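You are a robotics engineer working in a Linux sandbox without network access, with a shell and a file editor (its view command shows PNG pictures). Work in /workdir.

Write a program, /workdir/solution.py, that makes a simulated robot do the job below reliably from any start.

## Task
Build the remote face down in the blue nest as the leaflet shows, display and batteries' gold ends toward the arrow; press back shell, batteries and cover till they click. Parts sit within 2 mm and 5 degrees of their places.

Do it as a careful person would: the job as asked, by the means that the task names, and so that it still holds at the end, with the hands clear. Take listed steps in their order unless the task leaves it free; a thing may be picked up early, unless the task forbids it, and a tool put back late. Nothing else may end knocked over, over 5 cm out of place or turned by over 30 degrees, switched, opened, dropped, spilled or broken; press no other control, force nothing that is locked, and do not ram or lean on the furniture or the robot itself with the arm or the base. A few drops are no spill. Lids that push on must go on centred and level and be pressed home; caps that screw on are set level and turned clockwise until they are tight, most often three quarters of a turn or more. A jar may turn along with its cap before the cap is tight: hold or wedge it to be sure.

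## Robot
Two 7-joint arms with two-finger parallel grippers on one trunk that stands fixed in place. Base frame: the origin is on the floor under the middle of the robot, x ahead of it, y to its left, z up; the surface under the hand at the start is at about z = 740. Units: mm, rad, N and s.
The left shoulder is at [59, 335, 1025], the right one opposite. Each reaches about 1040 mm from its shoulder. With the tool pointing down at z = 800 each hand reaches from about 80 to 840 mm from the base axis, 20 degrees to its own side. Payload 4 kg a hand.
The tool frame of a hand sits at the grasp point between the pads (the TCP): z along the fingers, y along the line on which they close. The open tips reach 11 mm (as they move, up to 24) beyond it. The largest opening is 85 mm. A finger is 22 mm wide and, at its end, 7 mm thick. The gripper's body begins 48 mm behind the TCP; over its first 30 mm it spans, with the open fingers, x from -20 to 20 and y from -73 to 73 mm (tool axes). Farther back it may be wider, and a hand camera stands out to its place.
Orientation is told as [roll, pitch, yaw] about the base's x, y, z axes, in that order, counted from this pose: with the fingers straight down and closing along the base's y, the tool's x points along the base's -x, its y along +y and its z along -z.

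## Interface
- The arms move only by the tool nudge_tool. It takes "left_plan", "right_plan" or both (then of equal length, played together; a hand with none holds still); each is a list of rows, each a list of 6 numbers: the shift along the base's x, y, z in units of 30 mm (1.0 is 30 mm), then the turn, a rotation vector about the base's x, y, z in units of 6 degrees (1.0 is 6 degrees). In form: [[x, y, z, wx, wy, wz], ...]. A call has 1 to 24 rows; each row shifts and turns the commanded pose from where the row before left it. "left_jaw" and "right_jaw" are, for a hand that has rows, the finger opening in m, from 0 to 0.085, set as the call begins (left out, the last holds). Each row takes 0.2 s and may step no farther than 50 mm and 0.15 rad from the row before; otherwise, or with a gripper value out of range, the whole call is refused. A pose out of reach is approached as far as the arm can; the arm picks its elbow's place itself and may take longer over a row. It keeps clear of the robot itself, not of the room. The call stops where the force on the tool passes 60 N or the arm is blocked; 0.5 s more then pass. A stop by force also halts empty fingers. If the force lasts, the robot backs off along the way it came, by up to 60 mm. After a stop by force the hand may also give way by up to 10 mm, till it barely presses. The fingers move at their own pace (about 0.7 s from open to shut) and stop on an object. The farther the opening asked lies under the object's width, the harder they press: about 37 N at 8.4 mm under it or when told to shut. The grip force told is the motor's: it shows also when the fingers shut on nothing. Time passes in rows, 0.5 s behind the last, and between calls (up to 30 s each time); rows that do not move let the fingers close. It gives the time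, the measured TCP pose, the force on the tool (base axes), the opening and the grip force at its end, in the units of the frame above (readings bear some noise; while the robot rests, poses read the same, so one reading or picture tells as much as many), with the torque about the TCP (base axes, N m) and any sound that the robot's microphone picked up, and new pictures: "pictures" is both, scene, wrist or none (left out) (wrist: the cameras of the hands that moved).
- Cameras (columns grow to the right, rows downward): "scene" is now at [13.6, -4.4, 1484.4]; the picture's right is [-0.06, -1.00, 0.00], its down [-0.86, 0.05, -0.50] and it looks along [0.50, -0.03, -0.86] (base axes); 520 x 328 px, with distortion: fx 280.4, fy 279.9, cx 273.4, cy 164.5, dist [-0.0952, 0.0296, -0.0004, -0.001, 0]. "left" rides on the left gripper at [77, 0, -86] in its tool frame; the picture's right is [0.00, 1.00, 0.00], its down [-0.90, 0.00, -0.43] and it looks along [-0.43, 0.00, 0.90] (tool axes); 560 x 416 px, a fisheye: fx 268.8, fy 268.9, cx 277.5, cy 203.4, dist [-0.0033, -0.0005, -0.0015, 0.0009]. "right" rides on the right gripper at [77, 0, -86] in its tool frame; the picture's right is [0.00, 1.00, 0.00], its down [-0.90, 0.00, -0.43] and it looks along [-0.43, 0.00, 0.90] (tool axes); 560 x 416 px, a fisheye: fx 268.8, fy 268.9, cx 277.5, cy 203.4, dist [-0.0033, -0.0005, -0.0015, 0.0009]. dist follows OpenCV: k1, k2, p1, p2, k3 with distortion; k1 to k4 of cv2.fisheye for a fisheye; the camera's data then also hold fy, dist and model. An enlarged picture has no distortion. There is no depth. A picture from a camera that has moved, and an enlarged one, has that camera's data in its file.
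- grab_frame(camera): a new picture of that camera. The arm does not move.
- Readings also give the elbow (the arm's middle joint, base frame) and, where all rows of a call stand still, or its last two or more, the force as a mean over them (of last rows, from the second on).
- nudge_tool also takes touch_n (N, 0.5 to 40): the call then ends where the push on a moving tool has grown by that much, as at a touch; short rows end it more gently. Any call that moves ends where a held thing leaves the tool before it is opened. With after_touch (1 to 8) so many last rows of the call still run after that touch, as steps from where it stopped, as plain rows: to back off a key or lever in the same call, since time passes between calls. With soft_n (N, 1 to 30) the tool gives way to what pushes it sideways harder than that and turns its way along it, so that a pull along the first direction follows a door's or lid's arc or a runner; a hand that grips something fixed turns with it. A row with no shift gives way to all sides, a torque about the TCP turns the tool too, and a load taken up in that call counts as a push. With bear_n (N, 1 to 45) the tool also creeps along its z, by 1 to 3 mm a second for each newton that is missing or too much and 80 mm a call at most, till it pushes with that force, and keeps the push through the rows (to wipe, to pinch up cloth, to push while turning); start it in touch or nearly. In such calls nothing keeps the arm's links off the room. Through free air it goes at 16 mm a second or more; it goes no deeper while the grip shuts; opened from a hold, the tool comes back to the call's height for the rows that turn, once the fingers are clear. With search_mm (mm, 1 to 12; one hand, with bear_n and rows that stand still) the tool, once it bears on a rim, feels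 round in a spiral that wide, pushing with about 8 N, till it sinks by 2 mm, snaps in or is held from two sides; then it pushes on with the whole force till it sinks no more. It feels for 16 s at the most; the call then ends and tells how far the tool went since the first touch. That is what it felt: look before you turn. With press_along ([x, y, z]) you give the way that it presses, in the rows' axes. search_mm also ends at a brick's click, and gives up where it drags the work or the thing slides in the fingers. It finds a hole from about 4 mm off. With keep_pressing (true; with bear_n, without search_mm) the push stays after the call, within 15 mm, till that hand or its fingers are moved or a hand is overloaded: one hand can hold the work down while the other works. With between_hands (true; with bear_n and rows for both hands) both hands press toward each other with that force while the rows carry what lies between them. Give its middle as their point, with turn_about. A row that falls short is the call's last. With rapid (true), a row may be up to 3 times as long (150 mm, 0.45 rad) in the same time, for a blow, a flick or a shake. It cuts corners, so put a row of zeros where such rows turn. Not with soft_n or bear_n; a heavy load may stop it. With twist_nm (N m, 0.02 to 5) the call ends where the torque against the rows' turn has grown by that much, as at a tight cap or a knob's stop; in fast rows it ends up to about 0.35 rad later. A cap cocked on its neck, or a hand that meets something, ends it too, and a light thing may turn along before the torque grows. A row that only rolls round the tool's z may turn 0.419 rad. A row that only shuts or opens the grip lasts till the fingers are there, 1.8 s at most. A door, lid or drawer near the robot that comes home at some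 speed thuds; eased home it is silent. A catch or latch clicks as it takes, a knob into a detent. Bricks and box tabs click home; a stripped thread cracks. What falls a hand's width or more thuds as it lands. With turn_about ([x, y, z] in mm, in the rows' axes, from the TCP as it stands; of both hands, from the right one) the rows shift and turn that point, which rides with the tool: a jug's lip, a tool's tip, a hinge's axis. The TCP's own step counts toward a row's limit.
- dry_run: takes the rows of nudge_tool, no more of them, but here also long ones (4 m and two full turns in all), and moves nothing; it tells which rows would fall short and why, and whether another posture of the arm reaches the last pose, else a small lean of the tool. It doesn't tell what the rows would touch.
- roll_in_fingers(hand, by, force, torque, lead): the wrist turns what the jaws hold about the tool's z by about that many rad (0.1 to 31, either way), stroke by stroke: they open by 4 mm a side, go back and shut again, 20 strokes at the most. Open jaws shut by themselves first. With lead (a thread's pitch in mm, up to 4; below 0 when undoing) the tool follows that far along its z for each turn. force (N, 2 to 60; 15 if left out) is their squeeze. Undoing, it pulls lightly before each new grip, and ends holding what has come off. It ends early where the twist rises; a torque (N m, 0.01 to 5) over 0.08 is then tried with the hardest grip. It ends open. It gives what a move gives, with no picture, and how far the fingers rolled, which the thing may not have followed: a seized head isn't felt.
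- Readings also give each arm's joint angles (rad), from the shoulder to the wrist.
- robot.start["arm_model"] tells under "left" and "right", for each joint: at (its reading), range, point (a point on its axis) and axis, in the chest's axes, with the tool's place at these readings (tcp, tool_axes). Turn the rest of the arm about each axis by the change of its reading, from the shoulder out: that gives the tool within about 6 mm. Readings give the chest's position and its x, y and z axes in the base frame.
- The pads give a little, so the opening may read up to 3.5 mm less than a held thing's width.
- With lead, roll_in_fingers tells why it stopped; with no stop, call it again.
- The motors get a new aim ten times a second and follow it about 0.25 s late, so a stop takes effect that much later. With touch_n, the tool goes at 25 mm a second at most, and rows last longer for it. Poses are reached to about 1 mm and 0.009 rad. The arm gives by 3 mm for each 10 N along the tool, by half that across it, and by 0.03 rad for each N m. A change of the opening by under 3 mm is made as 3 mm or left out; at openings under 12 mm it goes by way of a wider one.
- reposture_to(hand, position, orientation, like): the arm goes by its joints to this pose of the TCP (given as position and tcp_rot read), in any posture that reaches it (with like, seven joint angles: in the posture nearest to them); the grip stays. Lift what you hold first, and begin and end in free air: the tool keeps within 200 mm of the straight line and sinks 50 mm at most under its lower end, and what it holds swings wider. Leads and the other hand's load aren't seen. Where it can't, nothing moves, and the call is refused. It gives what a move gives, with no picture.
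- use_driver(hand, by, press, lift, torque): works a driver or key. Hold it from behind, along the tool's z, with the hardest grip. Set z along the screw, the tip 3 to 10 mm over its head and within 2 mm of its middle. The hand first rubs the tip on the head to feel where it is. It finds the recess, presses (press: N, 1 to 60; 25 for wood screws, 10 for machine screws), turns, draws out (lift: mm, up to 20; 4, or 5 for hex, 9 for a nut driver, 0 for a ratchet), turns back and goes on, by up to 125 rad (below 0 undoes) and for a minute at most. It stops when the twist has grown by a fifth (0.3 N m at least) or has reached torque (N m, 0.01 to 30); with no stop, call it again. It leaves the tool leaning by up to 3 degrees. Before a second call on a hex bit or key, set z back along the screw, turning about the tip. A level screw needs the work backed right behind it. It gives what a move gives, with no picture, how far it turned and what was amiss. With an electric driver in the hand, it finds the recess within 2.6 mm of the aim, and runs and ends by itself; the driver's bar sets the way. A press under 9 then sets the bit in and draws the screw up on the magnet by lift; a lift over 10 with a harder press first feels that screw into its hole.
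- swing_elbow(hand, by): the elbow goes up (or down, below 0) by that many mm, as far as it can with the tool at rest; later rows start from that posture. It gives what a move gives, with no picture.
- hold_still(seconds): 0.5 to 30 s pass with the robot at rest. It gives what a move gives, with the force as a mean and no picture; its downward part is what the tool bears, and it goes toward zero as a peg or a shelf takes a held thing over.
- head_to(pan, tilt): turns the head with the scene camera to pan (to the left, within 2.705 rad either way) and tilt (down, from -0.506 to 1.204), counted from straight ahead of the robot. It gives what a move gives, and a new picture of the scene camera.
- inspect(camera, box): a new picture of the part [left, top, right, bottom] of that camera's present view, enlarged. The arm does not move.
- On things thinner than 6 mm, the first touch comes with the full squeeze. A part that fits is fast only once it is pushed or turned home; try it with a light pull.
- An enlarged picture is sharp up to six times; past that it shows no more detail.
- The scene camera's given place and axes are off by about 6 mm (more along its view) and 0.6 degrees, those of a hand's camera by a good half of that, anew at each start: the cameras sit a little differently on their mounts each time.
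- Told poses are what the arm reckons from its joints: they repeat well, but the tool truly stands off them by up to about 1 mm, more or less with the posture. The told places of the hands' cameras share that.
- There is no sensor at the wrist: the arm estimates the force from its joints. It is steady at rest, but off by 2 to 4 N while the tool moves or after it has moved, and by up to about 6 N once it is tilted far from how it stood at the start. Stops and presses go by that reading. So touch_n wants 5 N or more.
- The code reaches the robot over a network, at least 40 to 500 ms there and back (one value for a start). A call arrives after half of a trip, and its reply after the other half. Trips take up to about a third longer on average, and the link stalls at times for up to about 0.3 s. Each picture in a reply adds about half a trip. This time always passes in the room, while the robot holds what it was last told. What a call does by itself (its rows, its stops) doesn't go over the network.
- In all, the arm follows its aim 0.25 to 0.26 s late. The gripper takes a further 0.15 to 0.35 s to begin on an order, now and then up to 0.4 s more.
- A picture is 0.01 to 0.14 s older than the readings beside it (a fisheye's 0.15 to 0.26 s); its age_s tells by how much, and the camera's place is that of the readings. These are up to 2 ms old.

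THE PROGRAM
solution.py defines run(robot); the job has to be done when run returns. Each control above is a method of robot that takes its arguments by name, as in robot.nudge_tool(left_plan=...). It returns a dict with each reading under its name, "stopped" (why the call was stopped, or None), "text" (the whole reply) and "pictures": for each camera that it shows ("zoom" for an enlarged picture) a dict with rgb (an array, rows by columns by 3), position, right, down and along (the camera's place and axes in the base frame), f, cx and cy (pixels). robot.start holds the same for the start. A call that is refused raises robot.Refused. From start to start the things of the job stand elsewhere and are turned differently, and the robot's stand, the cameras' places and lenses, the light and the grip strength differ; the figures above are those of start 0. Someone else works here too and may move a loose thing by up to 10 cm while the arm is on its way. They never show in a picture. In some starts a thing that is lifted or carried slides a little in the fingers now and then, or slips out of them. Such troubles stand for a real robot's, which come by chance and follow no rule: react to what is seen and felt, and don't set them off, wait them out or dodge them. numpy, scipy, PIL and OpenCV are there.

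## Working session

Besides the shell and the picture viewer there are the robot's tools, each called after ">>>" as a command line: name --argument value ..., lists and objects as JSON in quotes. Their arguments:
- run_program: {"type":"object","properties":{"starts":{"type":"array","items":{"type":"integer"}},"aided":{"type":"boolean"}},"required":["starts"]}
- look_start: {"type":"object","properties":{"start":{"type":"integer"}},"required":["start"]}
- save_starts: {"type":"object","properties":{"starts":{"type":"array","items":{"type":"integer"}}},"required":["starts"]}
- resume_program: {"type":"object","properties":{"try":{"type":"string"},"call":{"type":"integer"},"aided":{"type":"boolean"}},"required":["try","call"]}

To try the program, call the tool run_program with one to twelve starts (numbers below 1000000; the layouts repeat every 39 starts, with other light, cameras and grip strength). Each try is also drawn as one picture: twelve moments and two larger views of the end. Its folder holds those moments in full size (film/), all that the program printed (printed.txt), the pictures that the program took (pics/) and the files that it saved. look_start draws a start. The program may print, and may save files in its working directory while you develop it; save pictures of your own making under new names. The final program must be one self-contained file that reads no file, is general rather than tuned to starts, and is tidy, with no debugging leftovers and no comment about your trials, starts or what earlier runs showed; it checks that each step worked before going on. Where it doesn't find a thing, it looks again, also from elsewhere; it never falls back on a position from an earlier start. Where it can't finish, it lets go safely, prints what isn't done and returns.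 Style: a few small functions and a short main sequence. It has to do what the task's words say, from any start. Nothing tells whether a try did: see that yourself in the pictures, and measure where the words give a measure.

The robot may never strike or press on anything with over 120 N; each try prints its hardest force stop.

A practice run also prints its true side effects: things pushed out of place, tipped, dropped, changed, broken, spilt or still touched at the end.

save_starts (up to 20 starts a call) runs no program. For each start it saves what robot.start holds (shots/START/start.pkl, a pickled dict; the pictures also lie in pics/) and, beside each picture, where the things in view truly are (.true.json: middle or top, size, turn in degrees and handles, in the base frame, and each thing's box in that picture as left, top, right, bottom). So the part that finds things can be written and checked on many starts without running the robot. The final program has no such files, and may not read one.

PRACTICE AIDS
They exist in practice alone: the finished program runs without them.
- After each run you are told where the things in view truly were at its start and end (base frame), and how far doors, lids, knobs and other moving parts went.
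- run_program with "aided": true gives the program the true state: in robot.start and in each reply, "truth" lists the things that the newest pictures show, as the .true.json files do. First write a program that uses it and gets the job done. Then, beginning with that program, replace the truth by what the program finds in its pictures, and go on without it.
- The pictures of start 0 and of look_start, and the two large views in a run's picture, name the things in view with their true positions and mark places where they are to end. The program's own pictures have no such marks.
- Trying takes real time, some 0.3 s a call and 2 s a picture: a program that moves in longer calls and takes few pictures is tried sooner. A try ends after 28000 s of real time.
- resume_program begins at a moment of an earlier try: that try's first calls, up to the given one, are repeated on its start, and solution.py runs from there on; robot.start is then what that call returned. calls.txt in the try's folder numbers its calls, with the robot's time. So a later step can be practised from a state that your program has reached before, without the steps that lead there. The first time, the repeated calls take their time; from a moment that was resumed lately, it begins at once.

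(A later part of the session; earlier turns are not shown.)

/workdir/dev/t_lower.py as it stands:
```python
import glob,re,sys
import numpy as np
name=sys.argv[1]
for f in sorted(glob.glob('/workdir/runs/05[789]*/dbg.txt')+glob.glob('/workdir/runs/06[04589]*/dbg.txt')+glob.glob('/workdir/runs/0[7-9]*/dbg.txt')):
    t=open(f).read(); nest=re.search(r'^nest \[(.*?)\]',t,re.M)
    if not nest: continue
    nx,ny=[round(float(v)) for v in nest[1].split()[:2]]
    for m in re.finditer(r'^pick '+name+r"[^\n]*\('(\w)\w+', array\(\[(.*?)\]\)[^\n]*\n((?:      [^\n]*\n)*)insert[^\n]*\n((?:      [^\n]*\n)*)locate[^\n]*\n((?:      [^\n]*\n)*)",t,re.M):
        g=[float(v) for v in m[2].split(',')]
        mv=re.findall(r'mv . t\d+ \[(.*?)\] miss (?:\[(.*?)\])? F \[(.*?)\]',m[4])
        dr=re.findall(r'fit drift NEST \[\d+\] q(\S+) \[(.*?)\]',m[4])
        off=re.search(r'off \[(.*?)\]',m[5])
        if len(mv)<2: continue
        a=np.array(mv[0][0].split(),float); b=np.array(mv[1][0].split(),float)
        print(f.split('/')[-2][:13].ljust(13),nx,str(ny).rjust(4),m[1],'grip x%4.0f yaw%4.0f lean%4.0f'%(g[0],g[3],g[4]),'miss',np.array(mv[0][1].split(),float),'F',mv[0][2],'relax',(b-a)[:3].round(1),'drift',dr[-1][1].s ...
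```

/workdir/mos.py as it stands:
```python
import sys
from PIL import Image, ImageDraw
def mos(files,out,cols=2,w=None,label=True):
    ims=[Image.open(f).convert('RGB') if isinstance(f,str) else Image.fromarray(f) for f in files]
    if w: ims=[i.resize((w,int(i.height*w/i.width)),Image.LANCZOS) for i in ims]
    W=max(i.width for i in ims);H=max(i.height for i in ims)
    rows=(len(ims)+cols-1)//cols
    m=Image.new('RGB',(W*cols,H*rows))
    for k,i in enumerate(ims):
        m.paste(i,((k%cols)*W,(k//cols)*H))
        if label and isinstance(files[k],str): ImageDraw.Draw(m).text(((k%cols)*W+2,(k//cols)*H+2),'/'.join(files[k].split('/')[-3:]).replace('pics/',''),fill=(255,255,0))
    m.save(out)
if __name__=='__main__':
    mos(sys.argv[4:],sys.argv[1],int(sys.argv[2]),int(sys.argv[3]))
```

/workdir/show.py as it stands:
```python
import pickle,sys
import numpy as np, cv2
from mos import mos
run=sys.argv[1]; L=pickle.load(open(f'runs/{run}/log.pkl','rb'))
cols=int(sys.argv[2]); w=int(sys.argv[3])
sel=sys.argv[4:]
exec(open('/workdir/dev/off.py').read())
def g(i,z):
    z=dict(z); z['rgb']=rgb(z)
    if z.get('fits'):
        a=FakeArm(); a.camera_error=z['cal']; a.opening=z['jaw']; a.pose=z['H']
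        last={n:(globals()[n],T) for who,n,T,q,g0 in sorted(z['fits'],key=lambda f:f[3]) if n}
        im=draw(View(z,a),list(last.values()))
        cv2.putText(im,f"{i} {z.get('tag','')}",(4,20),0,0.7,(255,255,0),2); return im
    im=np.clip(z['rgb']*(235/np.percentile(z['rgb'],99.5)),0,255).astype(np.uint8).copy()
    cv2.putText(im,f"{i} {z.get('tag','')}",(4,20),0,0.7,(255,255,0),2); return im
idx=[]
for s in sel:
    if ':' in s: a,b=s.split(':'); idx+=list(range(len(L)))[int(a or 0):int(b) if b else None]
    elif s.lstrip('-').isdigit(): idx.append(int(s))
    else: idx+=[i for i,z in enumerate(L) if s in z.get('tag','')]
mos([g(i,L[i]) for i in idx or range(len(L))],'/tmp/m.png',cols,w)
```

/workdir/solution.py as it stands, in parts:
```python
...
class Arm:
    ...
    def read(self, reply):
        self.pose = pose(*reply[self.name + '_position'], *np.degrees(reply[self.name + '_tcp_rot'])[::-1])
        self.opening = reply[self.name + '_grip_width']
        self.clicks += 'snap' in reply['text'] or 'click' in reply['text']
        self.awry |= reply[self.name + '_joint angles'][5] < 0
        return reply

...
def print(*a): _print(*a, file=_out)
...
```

View /tmp/m.png

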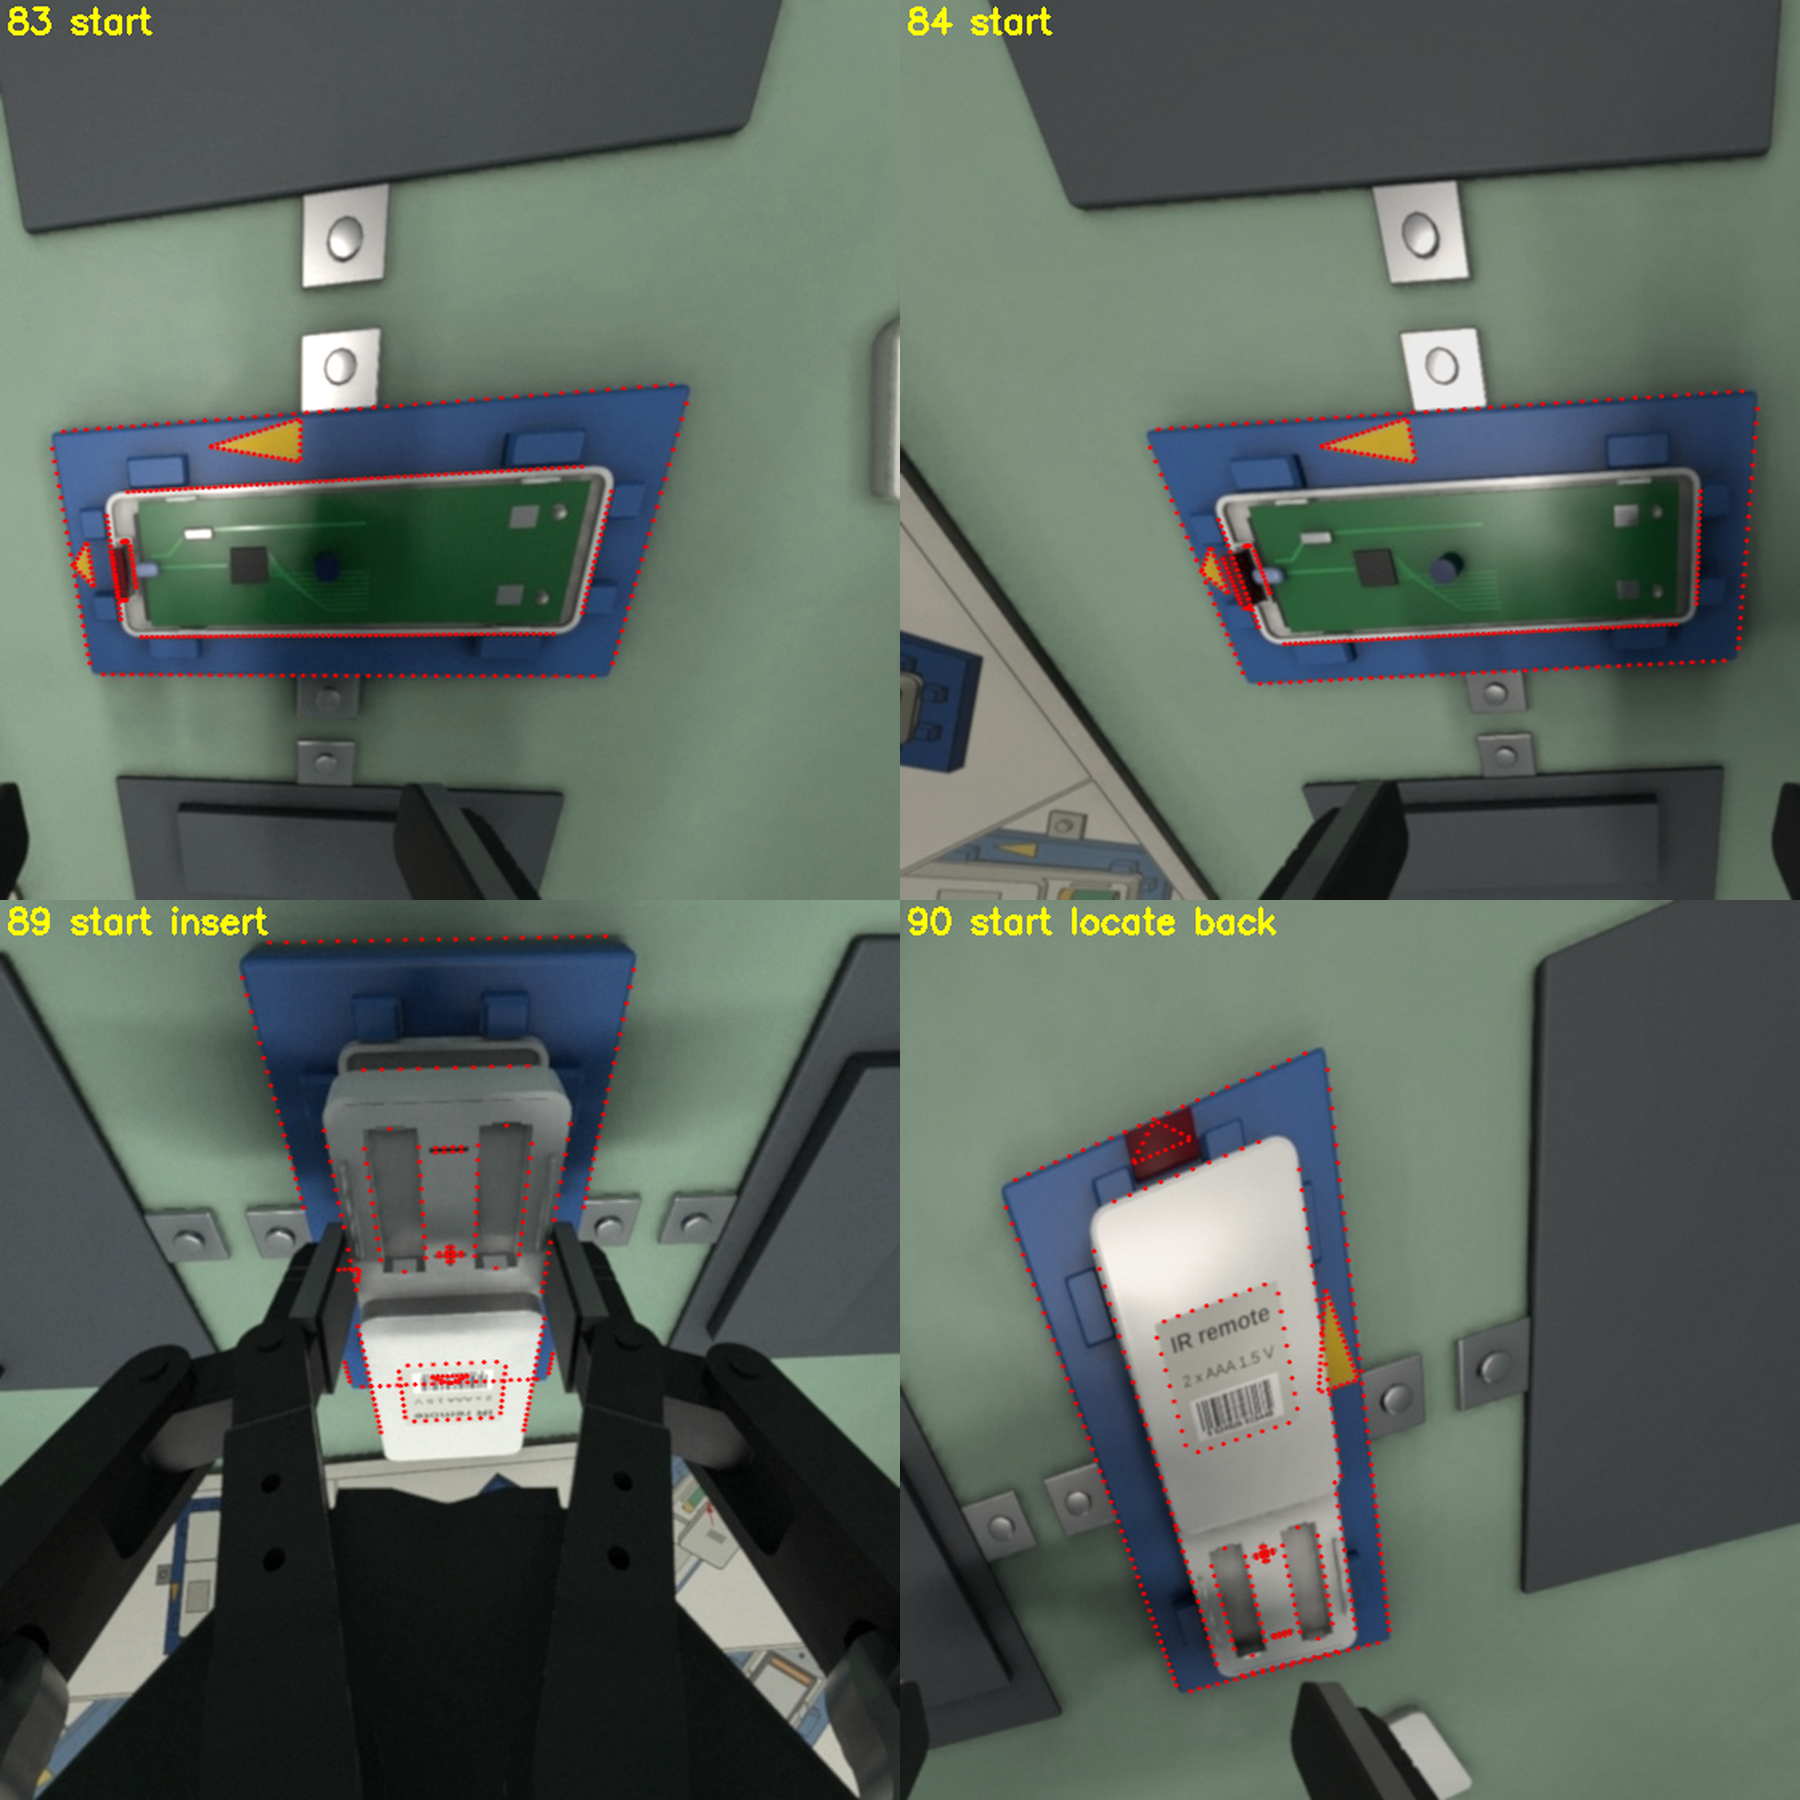

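```bash
cd /workdir && awk '$2>650 && $2<678' runs/068_start228/calls.txt; cat > dev/e_back.py <<'EOF'
import numpy as np, cv2
DX = 0.0
def run(robot):
    def go(rows, **k):
        r = robot.nudge_tool(right_plan=[[x/30, 0, z/30, 0, 0, 0] for x, z in rows], **k)
        print(r['right_position'], np.degrees(r['right_tcp_rot']).round(1), r['right_wrist_force'], (r['stopped'] or '')[:40], [l for l in r['text'].split('\n') if 'heard' in l])
        return r
    go([(DX, 0), (0, 0), (0, 0)])
    for i in range(1): go([(0, -11/6)] * 6, touch_n=6)
    go([(0, 0)] * 4, right_jaw=0.0556)
    go([(0, 5)] * 8, pictures='scene')
EOF
cp dev/e_back.py solution.py
```

```text
281 652.0 s nudge_tool
282 653.7 s nudge_tool
283 659.6 s nudge_tool
284 663.1 s nudge_tool
285 663.7 s inspect
286 665.8 s nudge_tool
287 666.3 s inspect
288 668.2 s nudge_tool
289 670.5 s nudge_tool
290 672.7 s nudge_tool
291 674.2 s nudge_tool
```

>>> resume_program --try "068_start228" --call 288

```text
start 228: the program ran to its end; ended at 678 s after 4 calls; force stops 0; side effects: none; picture: runs/069_start228/film.png
truly, at the start (base frame, mm): front shell middle [773.0, 211.0, 754.0], turned -114.0 degrees; rubber keypad middle [619.0, 267.0, 746.0], turned -34.0 degrees; display middle [769.0, 325.0, 754.0], turned -98.0 degrees; circuit board middle [702.0, 548.0, 746.0], turned 125.0 degrees; infrared window middle [693.0, -69.0, 749.0], turned -62.0 degrees; back shell middle [612.0, -232.0, 751.0], turned 86.0 degrees; small battery middle [677.0, -106.0, 757.0], turned -90.0 degrees; small battery middle [677.0, -181.0, 757.0], turned -90.0 degrees; battery cover middle [546.0, 67.0, 743.0], turned 111.0 degrees
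truly, at the end (base frame, mm): front shell middle [725.0, 110.0, 756.0], turned -90.0 degrees; rubber keypad middle [711.0, 111.0, 754.0], turned -90.0 degrees; display middle [770.0, 111.0, 755.0], turned -90.0 degrees; circuit board middle [724.0, 110.0, 763.0], turned -90.0 degrees; back shell middle [725.0, 110.0, 769.0], turned -90.0 degrees; small battery middle [677.0, -106.0, 757.0], turned -90.0 degrees; small battery middle [677.0, -181.0, 757.0], turned -90.0 degrees; battery cover middle [546.0, 67.0, 743.0], turned 111.0 degrees; leaflet middle [1003.0, 104.0, 873.0], turned -84.0 degrees
[695.5, 110.5, 789.3] [  2.2 -12.4  -0.8] [1.1, -0.1, 0.1]  []
[696.3, 110.7, 782.6] [  2.3 -12.6  -0.8] [2.4, -1.0, 5.3]  []
[696.4, 110.7, 782.8] [  2.3 -12.8  -0.8] [2.1, -0.2, 0.3]  []
[695.9, 110.1, 818.7] [  2.4 -12.8  -0.8] [0.4, -0.9, -0.7]  []
```

```bash
cd /workdir && cat > dev/e_back.py <<'EOF'
import numpy as np, cv2
DX = 0.0
def run(robot):
    def go(rows, **k):
        r = robot.nudge_tool(right_plan=[[x/30, 0, z/30, 0, 0, 0] for x, z in rows], pictures='wrist', **k)
        print(r['right_position'], np.degrees(r['right_tcp_rot']).round(1), r['right_wrist_force'], (r['stopped'] or '')[:40], [l for l in r['text'].split('\n') if 'heard' in l])
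        for t in r['truth']:
            if t['name'][:4] in ('back', 'infr', 'fron'): print('    ', {k: v for k, v in t.items() if k != 'box'})
        return r
    go([(DX, 0), (0, 0), (0, 0)])
    for i in range(3): go([(0, -11/6)] * 2, touch_n=6)
    go([(0, 0)] * 4, right_jaw=0.0556)
    go([(0, 5)] * 8 + [(20, 10)] * 6)
EOF
cp dev/e_back.py solution.py; python - <<'EOF'
import json,glob
f=glob.glob('/workdir/shots/*/pics/*right.true.json')[0]; print(open(f).read()[:700])
EOF
```

```text
{"time_s": 0.0, "things": [{"name": "front shell", "centre": [582.0, 267.0, 756.0], "size": [50.0, 153.0, 8.0], "yaw": -143.0, "tilt": 0, "foot_top_z": [752.0, 760.0], "box": [479, 160, 534, 227]}, {"name": "rubber keypad", "centre": [475.0, 235.0, 743.0], "size": [42.0, 67.0, 6.0], "yaw": -7.0, "tilt": 0, "foot_top_z": [740.0, 746.0], "box": [492, 120, 525, 155]}, {"name": "display", "centre": [679.0, 325.0, 754.0], "size": [38.0, 44.0, 5.0], "yaw": -86.0, "tilt": 0, "foot_top_z": [752.0, 756.0], "box": [501, 228, 519, 248]}, {"name": "circuit board", "centre": [551.0, 432.0, 750.0], "size": [43.0, 138.0, 12.0], "yaw": 131.0, "tilt": 0, "foot_top_z": [744.0, 756.0], "box": [541, 152, 556, 2
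```

>>> resume_program --try "068_start228" --call 288 --aided true

```text
start 228: the program ran to its end; ended at 681 s after 6 calls; force stops 0; side effects: none; picture: runs/070_start228/film.png
truly, at the start (base frame, mm): front shell middle [773.0, 211.0, 754.0], turned -114.0 degrees; rubber keypad middle [619.0, 267.0, 746.0], turned -34.0 degrees; display middle [769.0, 325.0, 754.0], turned -98.0 degrees; circuit board middle [702.0, 548.0, 746.0], turned 125.0 degrees; infrared window middle [693.0, -69.0, 749.0], turned -62.0 degrees; back shell middle [612.0, -232.0, 751.0], turned 86.0 degrees; small battery middle [677.0, -106.0, 757.0], turned -90.0 degrees; small battery middle [677.0, -181.0, 757.0], turned -90.0 degrees; battery cover middle [546.0, 67.0, 743.0], turned 111.0 degrees
truly, at the end (base frame, mm): front shell middle [725.0, 110.0, 756.0], turned -90.0 degrees; circuit board middle [724.0, 110.0, 763.0], turned -90.0 degrees; back shell middle [724.0, 110.0, 766.0], turned -90.0 degrees; small battery middle [677.0, -106.0, 757.0], turned -90.0 degrees; small battery middle [677.0, -181.0, 757.0], turned -90.0 degrees; battery cover middle [546.0, 67.0, 743.0], turned 111.0 degrees; leaflet middle [1003.0, 104.0, 873.0], turned -84.0 degrees
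[695.5, 110.5, 789.3] [  2.2 -12.4  -0.8] [1.1, -0.1, 0.1]  []
     {'name': 'front shell', 'centre': [725.0, 110.0, 756.0], 'size': [50.0, 153.0, 8.0], 'yaw': -90.0, 'tilt': 0, 'foot_top_z': [752.0, 760.0]}
     {'name': 'back shell', 'centre': [723.0, 111.0, 774.0], 'size': [50.0, 153.0, 17.0], 'yaw': -90.0, 'tilt': 1, 'foot_top_z': [765.0, 784.0]}
[695.6, 110.9, 786.9] [  2.2 -12.6  -0.8] [2.2, 0.2, 1.7]  []
     {'name': 'front shell', 'centre': [725.0, 110.0, 756.0], 'size': [50.0, 153.0, 8.0], 'yaw': -90.0, 'tilt': 0, 'foot_top_z': [752.0, 760.0]}
     {'name': 'back shell', 'centre': [724.0, 111.0, 772.0], 'size': [50.0, 153.0, 17.0], 'yaw': -90.0, 'tilt': 1, 'foot_top_z': [762.0, 782.0]}
[696.3, 110.2, 782.9] [  2.2 -12.6  -0.8] [1.2, -2.0, 1.7]  []
     {'name': 'front shell', 'centre': [725.0, 110.0, 756.0], 'size': [50.0, 153.0, 8.0], 'yaw': -90.0, 'tilt': 0, 'foot_top_z': [752.0, 760.0]}
     {'name': 'back shell', 'centre': [724.0, 110.0, 769.0], 'size': [50.0, 153.0, 17.0], 'yaw': -90.0, 'tilt': 3, 'foot_top_z': [756.0, 781.0]}
[696.3, 110.1, 781.4] [  2.3 -12.3  -0.8] [1.0, -1.2, 2.6]  []
     {'name': 'front shell', 'centre': [725.0, 110.0, 756.0], 'size': [50.0, 153.0, 8.0], 'yaw': -90.0, 'tilt': 0, 'foot_top_z': [752.0, 760.0]}
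     {'name': 'back shell', 'centre': [724.0, 110.0, 766.0], 'size': [50.0, 153.0, 17.0], 'yaw': -90.0, 'tilt': 1, 'foot_top_z': [756.0, 777.0]}
[695.2, 109.9, 779.0] [  2.3 -12.8  -0.8] [-0.2, 0.1, -0.3]  []
     {'name': 'front shell', 'centre': [725.0, 110.0, 756.0], 'size': [50.0, 153.0, 8.0], 'yaw': -90.0, 'tilt': 0, 'foot_top_z': [752.0, 760.0]}
     {'name': 'back shell', 'centre': [724.0, 110.0, 766.0], 'size': [50.0, 153.0, 17.0], 'yaw': -90.0, 'tilt': 0, 'foot_top_z': [757.0, 775.0]}
[716.7, 110.2, 829.7] [  2.4 -12.9  -0.8] [-0.4, -1.0, -0.6]  []
     {'name': 'front shell', 'centre': [725.0, 110.0, 756.0], 'size': [50.0, 153.0, 8.0], 'yaw': -90.0, 'tilt': 0, 'foot_top_z': [752.0, 760.0]}
     {'name': 'back shell', 'centre': [724.0, 110.0, 766.0], 'size': [50.0, 153.0, 17.0], 'yaw': -90.0, 'tilt': 0, 'foot_top_z': [757.0, 775.0]}
```

```bash
cd /workdir && sed -i "s/^DX = .*/DX = 3.5/; s/in ('back', 'infr', 'fron')/in ('back', 'infr')/" dev/e_back.py && cp dev/e_back.py solution.py
```

```text
(no output)
```

>>> resume_program --try "068_start228" --call 288 --aided true

```text
start 228: the program ran to its end; ended at 681 s after 6 calls; force stops 0; side effects: none; picture: runs/071_start228/film.png
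truly, at the start (base frame, mm): front shell middle [773.0, 211.0, 754.0], turned -114.0 degrees; rubber keypad middle [619.0, 267.0, 746.0], turned -34.0 degrees; display middle [769.0, 325.0, 754.0], turned -98.0 degrees; circuit board middle [702.0, 548.0, 746.0], turned 125.0 degrees; infrared window middle [693.0, -69.0, 749.0], turned -62.0 degrees; back shell middle [612.0, -232.0, 751.0], turned 86.0 degrees; small battery middle [677.0, -106.0, 757.0], turned -90.0 degrees; small battery middle [677.0, -181.0, 757.0], turned -90.0 degrees; battery cover middle [546.0, 67.0, 743.0], turned 111.0 degrees
truly, at the end (base frame, mm): front shell middle [725.0, 110.0, 756.0], turned -90.0 degrees; circuit board middle [724.0, 110.0, 763.0], turned -90.0 degrees; back shell middle [727.0, 111.0, 765.0], turned -90.0 degrees; small battery middle [677.0, -106.0, 757.0], turned -90.0 degrees; small battery middle [677.0, -181.0, 757.0], turned -90.0 degrees; battery cover middle [546.0, 67.0, 743.0], turned 111.0 degrees; leaflet middle [1003.0, 104.0, 873.0], turned -84.0 degrees
[699.0, 110.5, 789.9] [  2.2 -12.4  -0.8] [0.1, 0.5, -1.0]  []
     {'name': 'back shell', 'centre': [727.0, 111.0, 775.0], 'size': [50.0, 153.0, 17.0], 'yaw': -90.0, 'tilt': 1, 'foot_top_z': [765.0, 784.0]}
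[699.0, 110.4, 786.0] [  2.1 -12.4  -0.8] [0.4, 1.0, 0.2]  []
     {'name': 'back shell', 'centre': [727.0, 111.0, 771.0], 'size': [50.0, 153.0, 17.0], 'yaw': -90.0, 'tilt': 1, 'foot_top_z': [761.0, 781.0]}
[698.9, 110.4, 782.6] [  2.2 -12.4  -0.8] [0.7, -0.4, 0.6]  []
     {'name': 'back shell', 'centre': [727.0, 111.0, 767.0], 'size': [50.0, 153.0, 17.0], 'yaw': -90.0, 'tilt': 1, 'foot_top_z': [757.0, 777.0]}
[699.4, 110.6, 780.8] [  2.3 -12.3  -0.9] [-0.1, -1.0, 2.1]  []
     {'name': 'back shell', 'centre': [728.0, 111.0, 765.0], 'size': [50.0, 153.0, 17.0], 'yaw': -90.0, 'tilt': 0, 'foot_top_z': [756.0, 774.0]}
[699.3, 110.6, 778.9] [  2.4 -12.7  -0.6] [-0.3, -0.1, -0.6]  []
     {'name': 'back shell', 'centre': [727.0, 111.0, 765.0], 'size': [50.0, 153.0, 17.0], 'yaw': -90.0, 'tilt': 0, 'foot_top_z': [756.0, 773.0]}
[717.6, 109.3, 827.8] [  2.5 -12.8  -0.6] [0.4, 0.8, 0.0]  []
     {'name': 'back shell', 'centre': [727.0, 111.0, 765.0], 'size': [50.0, 153.0, 17.0], 'yaw': -90.0, 'tilt': 0, 'foot_top_z': [756.0, 773.0]}
```

```bash
cd /workdir; awk '/^press back shell/{f=1} f' runs/068_start227/dbg.txt | grep -v "fit drift" | cut -c1-195 | head -100
```

```text
press back shell 
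      mv l t1243 [ 0.6 -0.8 45.5 -0.3 -0.4 -0.1] miss [ 0.7 -0.3 36.6] F [-0.4, 0.6, 0.2] w 0.0 24.0 stopped in row 17 (left hand): the force on the tool changed by as much as was asked; the  ['h
locate back shell 
      fit check BACK [116, 117] q0.87 [-0.1  0.1  4.7  0.1  0.2 -0.1] d [ 0.   0.6  0.1 -0.2 -0.1 -0. ]
      => back shell BACK [ 0.1 -0.3  4.4  0.2  0.3 -0.1] off [-0.1 -0.3 -0.2  0.2  0.3 -0.1]
locate first battery 
      fit check BATTERY [118, 119] q0.97 [ -47.  -291.5    5.3    0.     0.3    0.5] d [ 0.3 -0.4  0.4 -0.1  0.1  0.1]
      => first battery BATTERY [ -47.  -291.5    5.3    0.     0.3    0.5] 
pick first battery ('right', array([ 13.4,   0. ,  22.6,   0. , -12. ,  -0. ]), 10.5, np.float64(0.6))
      fit pick BATTERY [120] q0.96 [ -47.1 -291.3    5.3    0.     0.3    0.5] d [-0.   0.3  0.  -0.  -0.   0. ]
      mv r t1273 [ -33.4 -291.2   26.9   -0.2  -12.1    0.5] miss [ 0.2  0.3 -0.3] F [0.7, 1.6, -1.7] w 16.8 0.1   
      mv r t1276 [ -33.5 -291.2   26.8   -0.2  -12.1    0.5] miss  F [0.9, 1.4, -1.4] w 10.0 25.5   
insert  
      fit measure_grip BATTERY [121] q0.92 [-46.   11.4  44.4   0.1  -0.1  -0.1] d [-0.2 -0.1  0.   0.1 -0.  -0. ]
      fit measure_grip BATTERY [121] q0.87 [-45.4  11.7  43.8   0.9  -0.7  -0.1] d [ 0.5  0.2 -0.6  0.9 -0.7 -0. ]
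      fit measure_grip BATTERY [122] q0.67 [-46.7  11.3  30.    0.3  -0.1  -0.1] d [-0.1 -0.  -0.   0.1 -0.  -0. ]
      fit measure_grip BATTERY [122] q0.77 [-46.2  11.7  29.4   1.3  -0.5  -0.1] d [ 0.5  0.4 -0.6  1.2 -0.5 -0. ]
      mv r t1286 [-32.4  10.   41.3  -0.1 -12.4  -0.1] miss [ 0.5 -1.2  4.2] F [1.7, 2.4, -0.3] w 10.0 24.7 stopped in row 6 (right hand): the force on the tool changed by as much as was asked; t
      mv r t1288 [-32.3   9.7  41.3  -0.1 -12.3  -0.3] miss  F [2.1, 0.4, -0.5] w 15.2 0.0   
locate first battery 
      fit follow_shell BACK [123, 124] q0.71 [ 0.1  1.3  4.8 -1.8 -0.  -0. ] d [-0.5  1.9  0.2 -2.   0.   0. ]
      fit follow_shell BACK [123, 124] q0.88 [-0.2  2.   6.5 -1.9  0.9  2.7] d [-0.4  0.7 -0.3 -0.  -0.6  2.7]
  slide back shell 
      mv l t1309 [-58.    2.7  42.7   0.1  -0.2   0. ] miss [ 0.6 -1.5  2.7] F [1.9, -1.4, 1.6] w 0.0 26.6   
      mv l t1314 [-56.8  -3.3  39.8   4.2   0.    0. ] miss [0.1 2.  2.3] F [-3.3, 1.2, 1.8] w 0.0 27.4   
      => first battery BATTERY [-46.6  11.1  18.6   0.1  -0.    0. ] off [-0.6 -0.9  4.6  0.1 -0.   0. ]
Setback: the shell had left its seat
locate first battery 
      fit follow_shell BACK [125, 126] q0.55 [-0.3  3.2  4.8  0.3  0.  -0. ] d [0.2 2.8 0.2 0.4 0.  0. ]
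      fit follow_shell BACK [125, 126] q0.85 [-0.3  4.   5.6  0.1  0.1  6. ] d [ 0.1  0.8 -1.2 -0.2 -1.4  6. ]
  slide back shell 
      mv l t1332 [-57.1   2.7  41.7   0.3  -0.1   0.1] miss [ 0.6 -0.7  2.2] F [-0.8, -0.4, 1.6] w 0.0 27.3   
      mv l t1336 [-57.1  -1.7  39.9   0.3  -0.1   0.2] miss [1.3 2.8 2.9] F [-0.5, 3.3, 4.3] w 0.0 28.0   
      => first battery BATTERY [-46.6  11.1  18.6   0.1  -0.    0. ] off [-0.6 -0.9  4.6  0.1 -0.   0. ]
Setback: the shell had left its seat
locate first battery 
      fit follow_shell BACK [127, 128] q0.54 [-0.1  3.1  4.7  0.4  0.  -0. ] d [ 0.3  2.8  0.2  0.5 -0.   0. ]
      fit follow_shell BACK [127, 128] q0.90 [0.  4.  5.5 0.1 0.2 7.3] d [ 0.1  0.9 -1.2 -0.3 -1.4  7.3]
  slide back shell 
      mv l t1350 [-57.9   3.3  41.1   0.    0.1  -0.2] miss [-0.3 -0.2  1.8] F [-1.2, 0.8, 0.9] w 0.0 28.1 stopped in row 7 (left hand): the force on the tool changed by as much as was asked; the
      mv l t1354 [-58.4  -3.4  39.7  -0.3  -0.1   0. ] miss [0.3 1.3 1.1] F [1.8, 4.4, 0.5] w 0.0 27.1   
      => first battery BATTERY [-46.6  11.1  18.6   0.1  -0.    0. ] off [-0.6 -0.9  4.6  0.1 -0.   0. ]
Setback: the shell had left its seat
locate first battery 
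      fit follow_shell BACK [129, 130] q0.61 [-0.8  3.2  5.   0.3 -0.   0. ] d [-0.4  2.8  0.2  0.4  0.   0. ]
      fit follow_shell BACK [129, 130] q0.90 [-0.7  4.   5.6  0.2  0.3  6.3] d [ 0.1  0.9 -1.4 -0.1 -1.2  6.3]
  slide back shell 
      mv l t1373 [-58.    2.8  41.    0.1  -0.2   0.1] miss [ 0.3 -0.6  1.5] F [0.5, -0.7, 1.4] w 0.0 27.2   
      mv l t1377 [-56.7  -2.3  39.7   0.2  -0.1   0.1] miss [0.9 2.2 2.7] F [-0.7, 2.2, 3.3] w 0.0 27.5   
      => first battery BATTERY [-46.6  11.1  18.6   0.1  -0.    0. ] off [-0.6 -0.9  4.6  0.1 -0.   0. ]
Setback: the shell had left its seat
locate first battery 
      fit follow_shell BACK [131, 132] q0.53 [0.1 3.  4.6 0.4 0.  0. ] d [ 0.2  2.8  0.2  0.5 -0.   0. ]
      fit follow_shell BACK [131, 132] q0.88 [0.2 3.9 5.4 0.1 0.2 7.2] d [ 0.1  0.9 -1.2 -0.3 -1.4  7.2]
  slide back shell 
      mv l t1391 [-57.6   3.   41.2  -0.2  -0.1   0. ] miss [ 0.1 -0.4  1.8] F [0.1, 0.5, 0.9] w 0.0 27.7   
      mv l t1395 [-56.9  -2.6  39.9  -0.1   0.   -0.1] miss [1.5 1.9 3. ] F [-2.4, 2.7, 3.0] w 0.0 27.4   
      => first battery BATTERY [-46.6  11.1  18.6   0.1  -0.    0. ] off [-0.6 -0.9  4.6  0.1 -0.   0. ]
Setback: the shell had left its seat
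locate first battery 
      fit follow_shell BACK [133, 134] q0.58 [-0.3  3.2  4.8  0.3  0.   0. ] d [0.2 2.8 0.2 0.4 0.  0. ]
      fit check BATTERY [133, 134] q0.64 [-46.6  13.2  18.4   1.   -3.1  -0.2] d [ 0.1  2.1 -0.2  0.9 -3.1 -0.2]
      fit check BATTERY [133, 134] q0.65 [-46.4  13.3  18.    0.6  -4.8  -0.2] d [ 0.2 -0.  -0.  -0.5 -1.3 -0.1]
      fit check BATTERY [133, 134] q0.64 [-46.6  13.2  18.1   1.1  -3.1  -0.3] d [ 5.1 -4.  11.6 -1.1 -4.9 -0.1]
      => first battery BATTERY [-45.9  12.9  18.    0.7  -4.8  -0.2] off [-0.1 -1.6  4.   0.3 -4.8 -0.2]
press first battery 
      mv l t1416 [-45.1  12.5  45.3   0.3  -0.3  -0.1] miss [ 1.3 -0.3 35.8] F [0.0, -1.2, 1.1] w 0.0 26.5 stopped in row 17 (left hand): the force on the tool changed by as much as was asked; th
locate first battery 
      fit follow_shell BACK [135, 136] q0.50 [-0.6  3.4  4.8  0.2 -0.   0. ] d [-0.5  0.3  0.2 -0.1 -0.   0. ]
      fit check BATTERY [135, 136] q0.76 [-46.7  14.6  17.4  -0.4  -3.3  -0.2] d [-0.4  1.8  3.4 -1.1  1.5 -0.1]
      fit check BATTERY [135, 136] q0.85 [-46.7  14.7  17.7  -0.3  -0.3   0.2] d [ 0.2  2.1  2.  -8.6 -0.4  0. ]
      fit check BATTERY [135, 136] q0.43 [-45.8  21.   -3.1   1.2   0.3   0.1] d [-0.1  0.  -0.2  0.2  0.1  0.1]
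      fit check BATTERY [135, 136] q0.63 [-46.5  14.2  14.   -0.2  -2.5  -0. ] d [-0.5  1.2  7.6  1.5 -1.1  0. ]
      fit check BATTERY [135, 136] q0.41 [ 30.4 -38.2  -4.2 174.5  -4.1  -0.3] d [ 0.2  0.1 -0.2 -0.5 -1.2 -0.2]
      => first battery BATTERY [-46.3  13.8  14.   -0.1  -2.5  -0. ] off [ 0.1 -1.   0.  -0.4 -2.5 -0. ]
locate second battery 
      fit check BATTERY [137, 138] q0.98 [ -47.1 -216.5    4.9   -0.1    0.4   -0.3] d [-0.1 -0.   0.5 -0.   1.7 -0.2]
      => second battery BATTERY [ -47.1 -216.5    4.9   -0.1    0.4   -0.3] 
pick second battery ('right', array([-18.5,   0. ,  21.5,  -0. ,   0. ,  -0. ]), 10.5, np.float64(0.4))
      fit pick BATTERY [139] q0.96 [ -47.  -216.5    4.9    0.1    0.4   -0.3] d [ 0.1 -0.   0.   0.2 -0.   0. ]
      mv r t1443 [ -64.8 -216.3   25.7   -0.2    0.4   -0.4] miss [ 0.5  0.1 -0.1] F [0.7, 1.9, 0.2] w 16.4 0.1   
      mv r t1445 [ -65.  -216.1   25.6    0.2    0.4   -0.3] miss  F [-0.9, 1.8, -0.4] w 10.0 20.1   
insert  
      fit measure_grip BATTERY [140] q0.74 [-46.8  -8.9  45.4   0.7   0.3   0.1] d [-0.3  0.3 -0.1  0.2  0.1  0. ]
      fit measure_grip BATTERY [140] q0.83 [-46.3  -8.9  45.    0.7   1.1   0.1] d [ 0.3  0.3 -0.5  0.2  0.8  0. ]
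      fit measure_grip BATTERY [141] q0.70 [-44.8  -8.9  29.5   0.7  -0.1   0.1] d [ 0.7  0.6 -0.1  0.4  0.1 -0. ]
      fit measure_grip BATTERY [141] q0.80 [-44.3  -8.9  29.    1.1   0.6   0. ] d [ 1.2  0.6 -0.5  0.8  0.8 -0. ]
      mv r t1455 [-63.6  -9.6  40.1  -0.3  -0.3   0.1] miss [0.7 0.5 3.7] F [0.8, 0.4, 1.9] w 10.0 20.5 stopped in row 6 (right hand): the force on the tool changed by as much as was asked; the  
      mv r t1456 [-63.7  -9.6  40.4  -0.3  -0.3   0.1] miss  F [-0.3, -0.9, 1.0] w 15.2 0.1   
locate second battery 
      fit follow_shell BACK [142, 143] q0.67 [ 0.2  2.1  4.6  0.4 -0.1  0. ] d [-0.1 -0.7 -0.   0.   0.   0. ]
      fit check BATTERY [142, 143] q0.74 [-45.9 -10.2  19.1  -0.9   2.6   0. ] d [-0.2 -0.9  0.4 -1.2  2.6  0. ]
      => second battery BATTERY [-46.4  -9.8  19.2  -0.9   2.7   0. ] off [-0.1  0.   5.2 -1.2  2.7  0. ]
press second battery 
      mv r t1478 [-44.3  -8.5  44.    0.3 -12.    0. ] miss [ 0.4  1.4 32.2] F [-0.5, 1.4, 1.8] w 0.0 27.0 stopped in row 22 (right hand): the force on the tool changed by as much as was asked; t
locate second battery 
      fit follow_shell BACK [144, 145] q0.55 [0.2 2.3 4.4 0.5 0.  0. ] d [0.3 0.2 0.1 0.2 0.  0. ]
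      fit check BATTERY [144, 145] q0.70 [-45.9 -10.6  12.8   0.1   1.    0.8] d [ 0.6 -0.7 -1.4  1.  -1.7  0.8]
      => second battery BATTERY [-46.2 -10.2  13.1   0.1   1.    0.8] off [-0.3 -0.4 -0.9 -0.4  1.   0.8]
locate battery cover 
```

```bash
cd /workdir && (python dev/t_lower.py first; python dev/t_lower.py second) | cut -c1-13,24-175 | sed 's/drift.*off/off/' | sort | tail -45; grep -c "had left its seat" runs/0[56]*/dbg.txt | grep -v ":0"; python show.py 068_start227 3 600 121 122 123 124 127 128
```

```text
060_start133 r grip x -18 yaw   0 lean   0 miss [0.5 1.1 2.9] F 0.5, 0.3, 0.2 relax [-0.2 -0.5  0.4] off ['0.1', '1.4', '6.8']
060_start140 r grip x  18 yaw 180 lean   0 miss [ 0.  -1.2  3.7] F -1.1, -1.0, 0.2 relax [0.1 0.4 0.2] off ['0.1', '-0.4', '5.8']
060_start140 r grip x -18 yaw 180 lean   0 miss [-0.2  1.4  3.2] F 0.6, 2.2, -0.1 relax [ 0.2 -1.5  0. ] off ['-0.3', '0.5', '5.6']
060_start149 r grip x  13 yaw  -0 lean -12 miss [0.3 0.9 5.7] F -0.2, -1.6, 2.7 relax [-0.8 -1.4  0.7] off ['-0.2', '-1.', '6.3']
060_start149 r grip x -18 yaw   0 lean   0 miss [-0.6  0.6  3.5] F 0.6, -0.1, -0.1 relax [ 0.4 -0.5  1.4] off ['-0.2', '0.7', '5.8']
060_start163 r grip x  18 yaw  -0 lean   0 miss [ 0.3 -0.7  3.5] F -0.7, -3.6, 4.4 relax [-0.1 -1.   0.7] off ['-0.', '-0.4', '6.5']
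060_start163 r grip x  18 yaw  -0 lean   0 miss [0.3 1.3 2.9] F 0.0, -1.6, 1.1 relax [-0.7 -0.3  0.3] off ['-0.2', '1.1', '5.6']
064_start167 r grip x -18 yaw   0 lean   0 miss [-0.   1.5  3.3] F -0.2, 0.6, 3.4 relax [ 0.  -0.9  0.1] off ['0.1', '1.3', '7.']
064_start167 r grip x -18 yaw   0 lean   0 miss [-0.1 -1.4  3.6] F -0.8, -0.9, 3.4 relax [0.2 0.9 0.6] off ['-0.1', '-0.6', '5.6']
064_start170 r grip x -17 yaw   0 lean -12 miss [-0.1  0.1  4. ] F -1.4, -0.3, 0.4 relax [0.1 0.1 0.2] off ['-0.5', '-0.', '5.2']
064_start170 r grip x -17 yaw   0 lean -12 miss [-1.3  0.5  2.7] F -4.6, -2.5, 2.0 relax [-0.1  0.   0.7] off ['-0.2', '0.3', '4.3']
064_start172 r grip x  18 yaw   0 lean   0 miss [-0.1 -0.5  3.4] F -1.7, -1.2, 5.5 relax [ 0.3 -0.5  1. ] off ['-0.1', '-0.5', '6.9']
064_start172 r grip x -18 yaw  -0 lean   0 miss [-0.   0.5  2.8] F 0.4, 0.3, 3.1 relax [-0.3  0.4  0.7] off ['-0.1', '0.9', '5.4']
064_start188 r grip x  13 yaw   0 lean -12 miss [ 0.5 -0.3  5.5] F 1.7, 0.8, 3.0 relax [-0.8  1.   1.4] off ['-0.4', '0.5', '5.']
064_start188 r grip x -18 yaw  -0 lean   0 miss [0.2 0.4 2.4] F 1.7, 0.7, 4.6 relax [-0.2  0.4  0.3] off ['-0.3', '0.6', '5.5']
064_start195 r grip x  13 yaw   0 lean -12 miss [ 1.  -1.   3.1] F 1.4, -0.8, 1.5 relax [-0.2 -0.5  0. ] off ['0.', '-0.1', '6.8']
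064_start195 r grip x  18 yaw 180 lean   0 miss [0.4 1.1 3.3] F -0.6, 0.6, -1.1 relax [ 0.  -0.7  0.6] off ['-0.7', '0.6', '4.3']
064_start203 r grip x  18 yaw   0 lean   0 miss [ 0.3 -0.2  5.3] F -1.0, 0.6, 1.2 relax [-0.6 -0.1  0.2] off ['-0.2', '-0.1', '5.6']
064_start203 r grip x  18 yaw   0 lean   0 miss [-0.2 -0.3  3.4] F -1.6, -2.9, 5.9 relax [ 0.1 -0.8  0.2] off ['-0.1', '-0.4', '5.9']
065_start218 r grip x  18 yaw 180 lean   0 miss [ 0.2 -1.9  3.9] F -0.7, -2.5, 2.9 relax [0.2 1.1 0.5] off ['-0.6', '-0.', '5.']
065_start218 r grip x -18 yaw 180 lean   0 miss [0.2 1.2 3.5] F -1.3, -2.3, 5.5 relax [-0.1  0.4  0.5] off ['-0.5', '0.2', '5.1']
065_start219 l grip x -18 yaw   0 lean   0 miss [ 0.1 -1.3  2.7] F -1.5, 1.1, 5.4 relax [ 0.  -0.3  0.8] off ['-0.1', '-0.7', '5.6']
065_start219 r grip x -18 yaw   0 lean   0 miss [0.2 0.8 2.7] F -1.7, 0.6, 3.9 relax [0.1 1.  0.1] off ['-0.2', '1.', '5.4']
065_start220 r grip x  18 yaw 180 lean   0 miss [-0.5 -0.8  3.4] F -0.8, -1.4, 2.8 relax [0.  0.4 0.3] off ['-0.1', '-0.4', '5.6']
065_start220 r grip x -18 yaw  -0 lean   0 miss [-0.1  0.7  5.8] F -0.2, -0.8, 2.3 relax [ 0.2 -1.3  0.3] off ['0.1', '-0.4', '6.1']
065_start222 l grip x -18 yaw   0 lean   0 miss [ 0.8 -0.1  4.2] F 0.0, 1.3, 1.2 relax [-1.2 -0.6 -0.1] off ['-0.3', '0.2', '6.8']
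065_start222 l grip x -18 yaw 180 lean   0 miss [-0.4 -0.4  2.1] F -2.8, -1.0, 4.2 relax [-0.2 -0.4  0.9] off ['-0.4', '-0.5', '4.9']
065_start223 r grip x  18 yaw 180 lean   0 miss [ 0.  -1.1  3.6] F 0.7, -2.0, 0.6 relax [0.  1.1 0.7] off ['-0.2', '-0.5', '5.4']
065_start223 r grip x -18 yaw  -0 lean   0 miss [ 0.3 -0.3  5.6] F 0.5, -0.5, 2.0 relax [-0.5  0.6  0.9] off ['0.1', '-0.4', '5.7']
065_start224 r grip x  13 yaw   0 lean -12 miss [-0.3 -1.4  4.5] F -0.9, 0.2, 1.7 relax [0.7 0.4 0. ] off ['-0.3', '-0.4', '5.2']
065_start224 r grip x -18 yaw   0 lean   0 miss [-0.2  0.6  2.7] F -0.4, 1.2, 4.0 relax [-0.3  0.6  0.8] off ['-0.3', '0.8', '4.9']
068_start225 r grip x -18 yaw   0 lean   0 miss [-0.  -0.5  3. ] F 1.3, -0.6, 5.8 relax [ 0.1 -0.5  0.4] off ['-0.1', '-0.6', '5.9']
068_start225 r grip x -18 yaw  -0 lean   0 miss [0.6 0.3 5. ] F 0.4, -0.9, 2.6 relax [0.  0.4 0.1] off ['0.1', '0.4', '6.2']
068_start226 r grip x -18 yaw  -0 lean   0 miss [-0.7  2.4  3. ] F -2.6, 1.6, 4.0 relax [-0.1  0.3  0.4] off ['0.', '0.3', '5.9']
068_start226 r grip x -18 yaw 180 lean   0 miss [-0.3 -0.9  3.7] F -2.3, -4.1, 0.3 relax [0.  0.6 0.2] off ['-0.', '-0.5', '5.6']
068_start227 r grip x  13 yaw   0 lean -12 miss [ 0.5 -1.2  4.2] F 1.7, 2.4, -0.3 relax [ 0.1 -0.3  0. ] off None
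068_start227 r grip x -18 yaw  -0 lean   0 miss [0.7 0.5 3.7] F 0.8, 0.4, 1.9 relax [-0.1  0.   0.3] off ['-0.1', '0.', '5.2']
068_start228 r grip x -17 yaw  -0 lean -12 miss [-0.8  0.6  3.5] F -1.7, -2.0, 5.5 relax [0.  0.8 0.6] off ['-0.4', '0.7', '5.1']
068_start228 r grip x -17 yaw  -0 lean -12 miss [-1.4  0.8  3.6] F -2.6, 0.8, 4.2 relax [ 0.  -0.5  0.5] off ['-0.3', '-0.5', '5.7']
068_start229 l grip x  13 yaw   0 lean -12 miss [ 0.8 -1.9  3.5] F -1.7, -0.9, 4.6 relax [-0.2 -1.4  0.1] off ['-0.', '-0.6', '5.9']
068_start229 l grip x -18 yaw  -0 lean   0 miss [0.8 0.9 2.5] F -0.6, -0.8, 1.4 relax [-0.7 -0.9  0.4] off ['-0.4', '0.4', '6.3']
068_start230 l grip x  18 yaw  -0 lean   0 miss [-0.3  0.6  2.4] F 1.5, 0.3, 3.0 relax [ 0.5  0.5 -0.2] off ['-0.', '0.1', '7.']
068_start230 l grip x -18 yaw 180 lean   0 miss [-0.2 -0.7  2.5] F -0.4, -1.2, 5.6 relax [-0.1 -0.3  1. ] off ['-0.7', '-0.5', '3.6']
068_start231 r grip x -18 yaw  -0 lean   0 miss [ 0.3 -1.4  3.6] F 0.0, -1.6, 1.2 relax [0.2 0.6 0.5] off ['-0.1', '-0.4', '6.']
068_start231 r grip x -18 yaw  -0 lean   0 miss [0.1 0.6 2.6] F -1.4, -1.1, 2.9 relax [-0.2  0.4  0.4] off ['-0.', '0.6', '6.1']
runs/054_start16/dbg.txt:1
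runs/055_start16/dbg.txt:3
runs/056_start16/dbg.txt:1
runs/068_start227/dbg.txt:5
```

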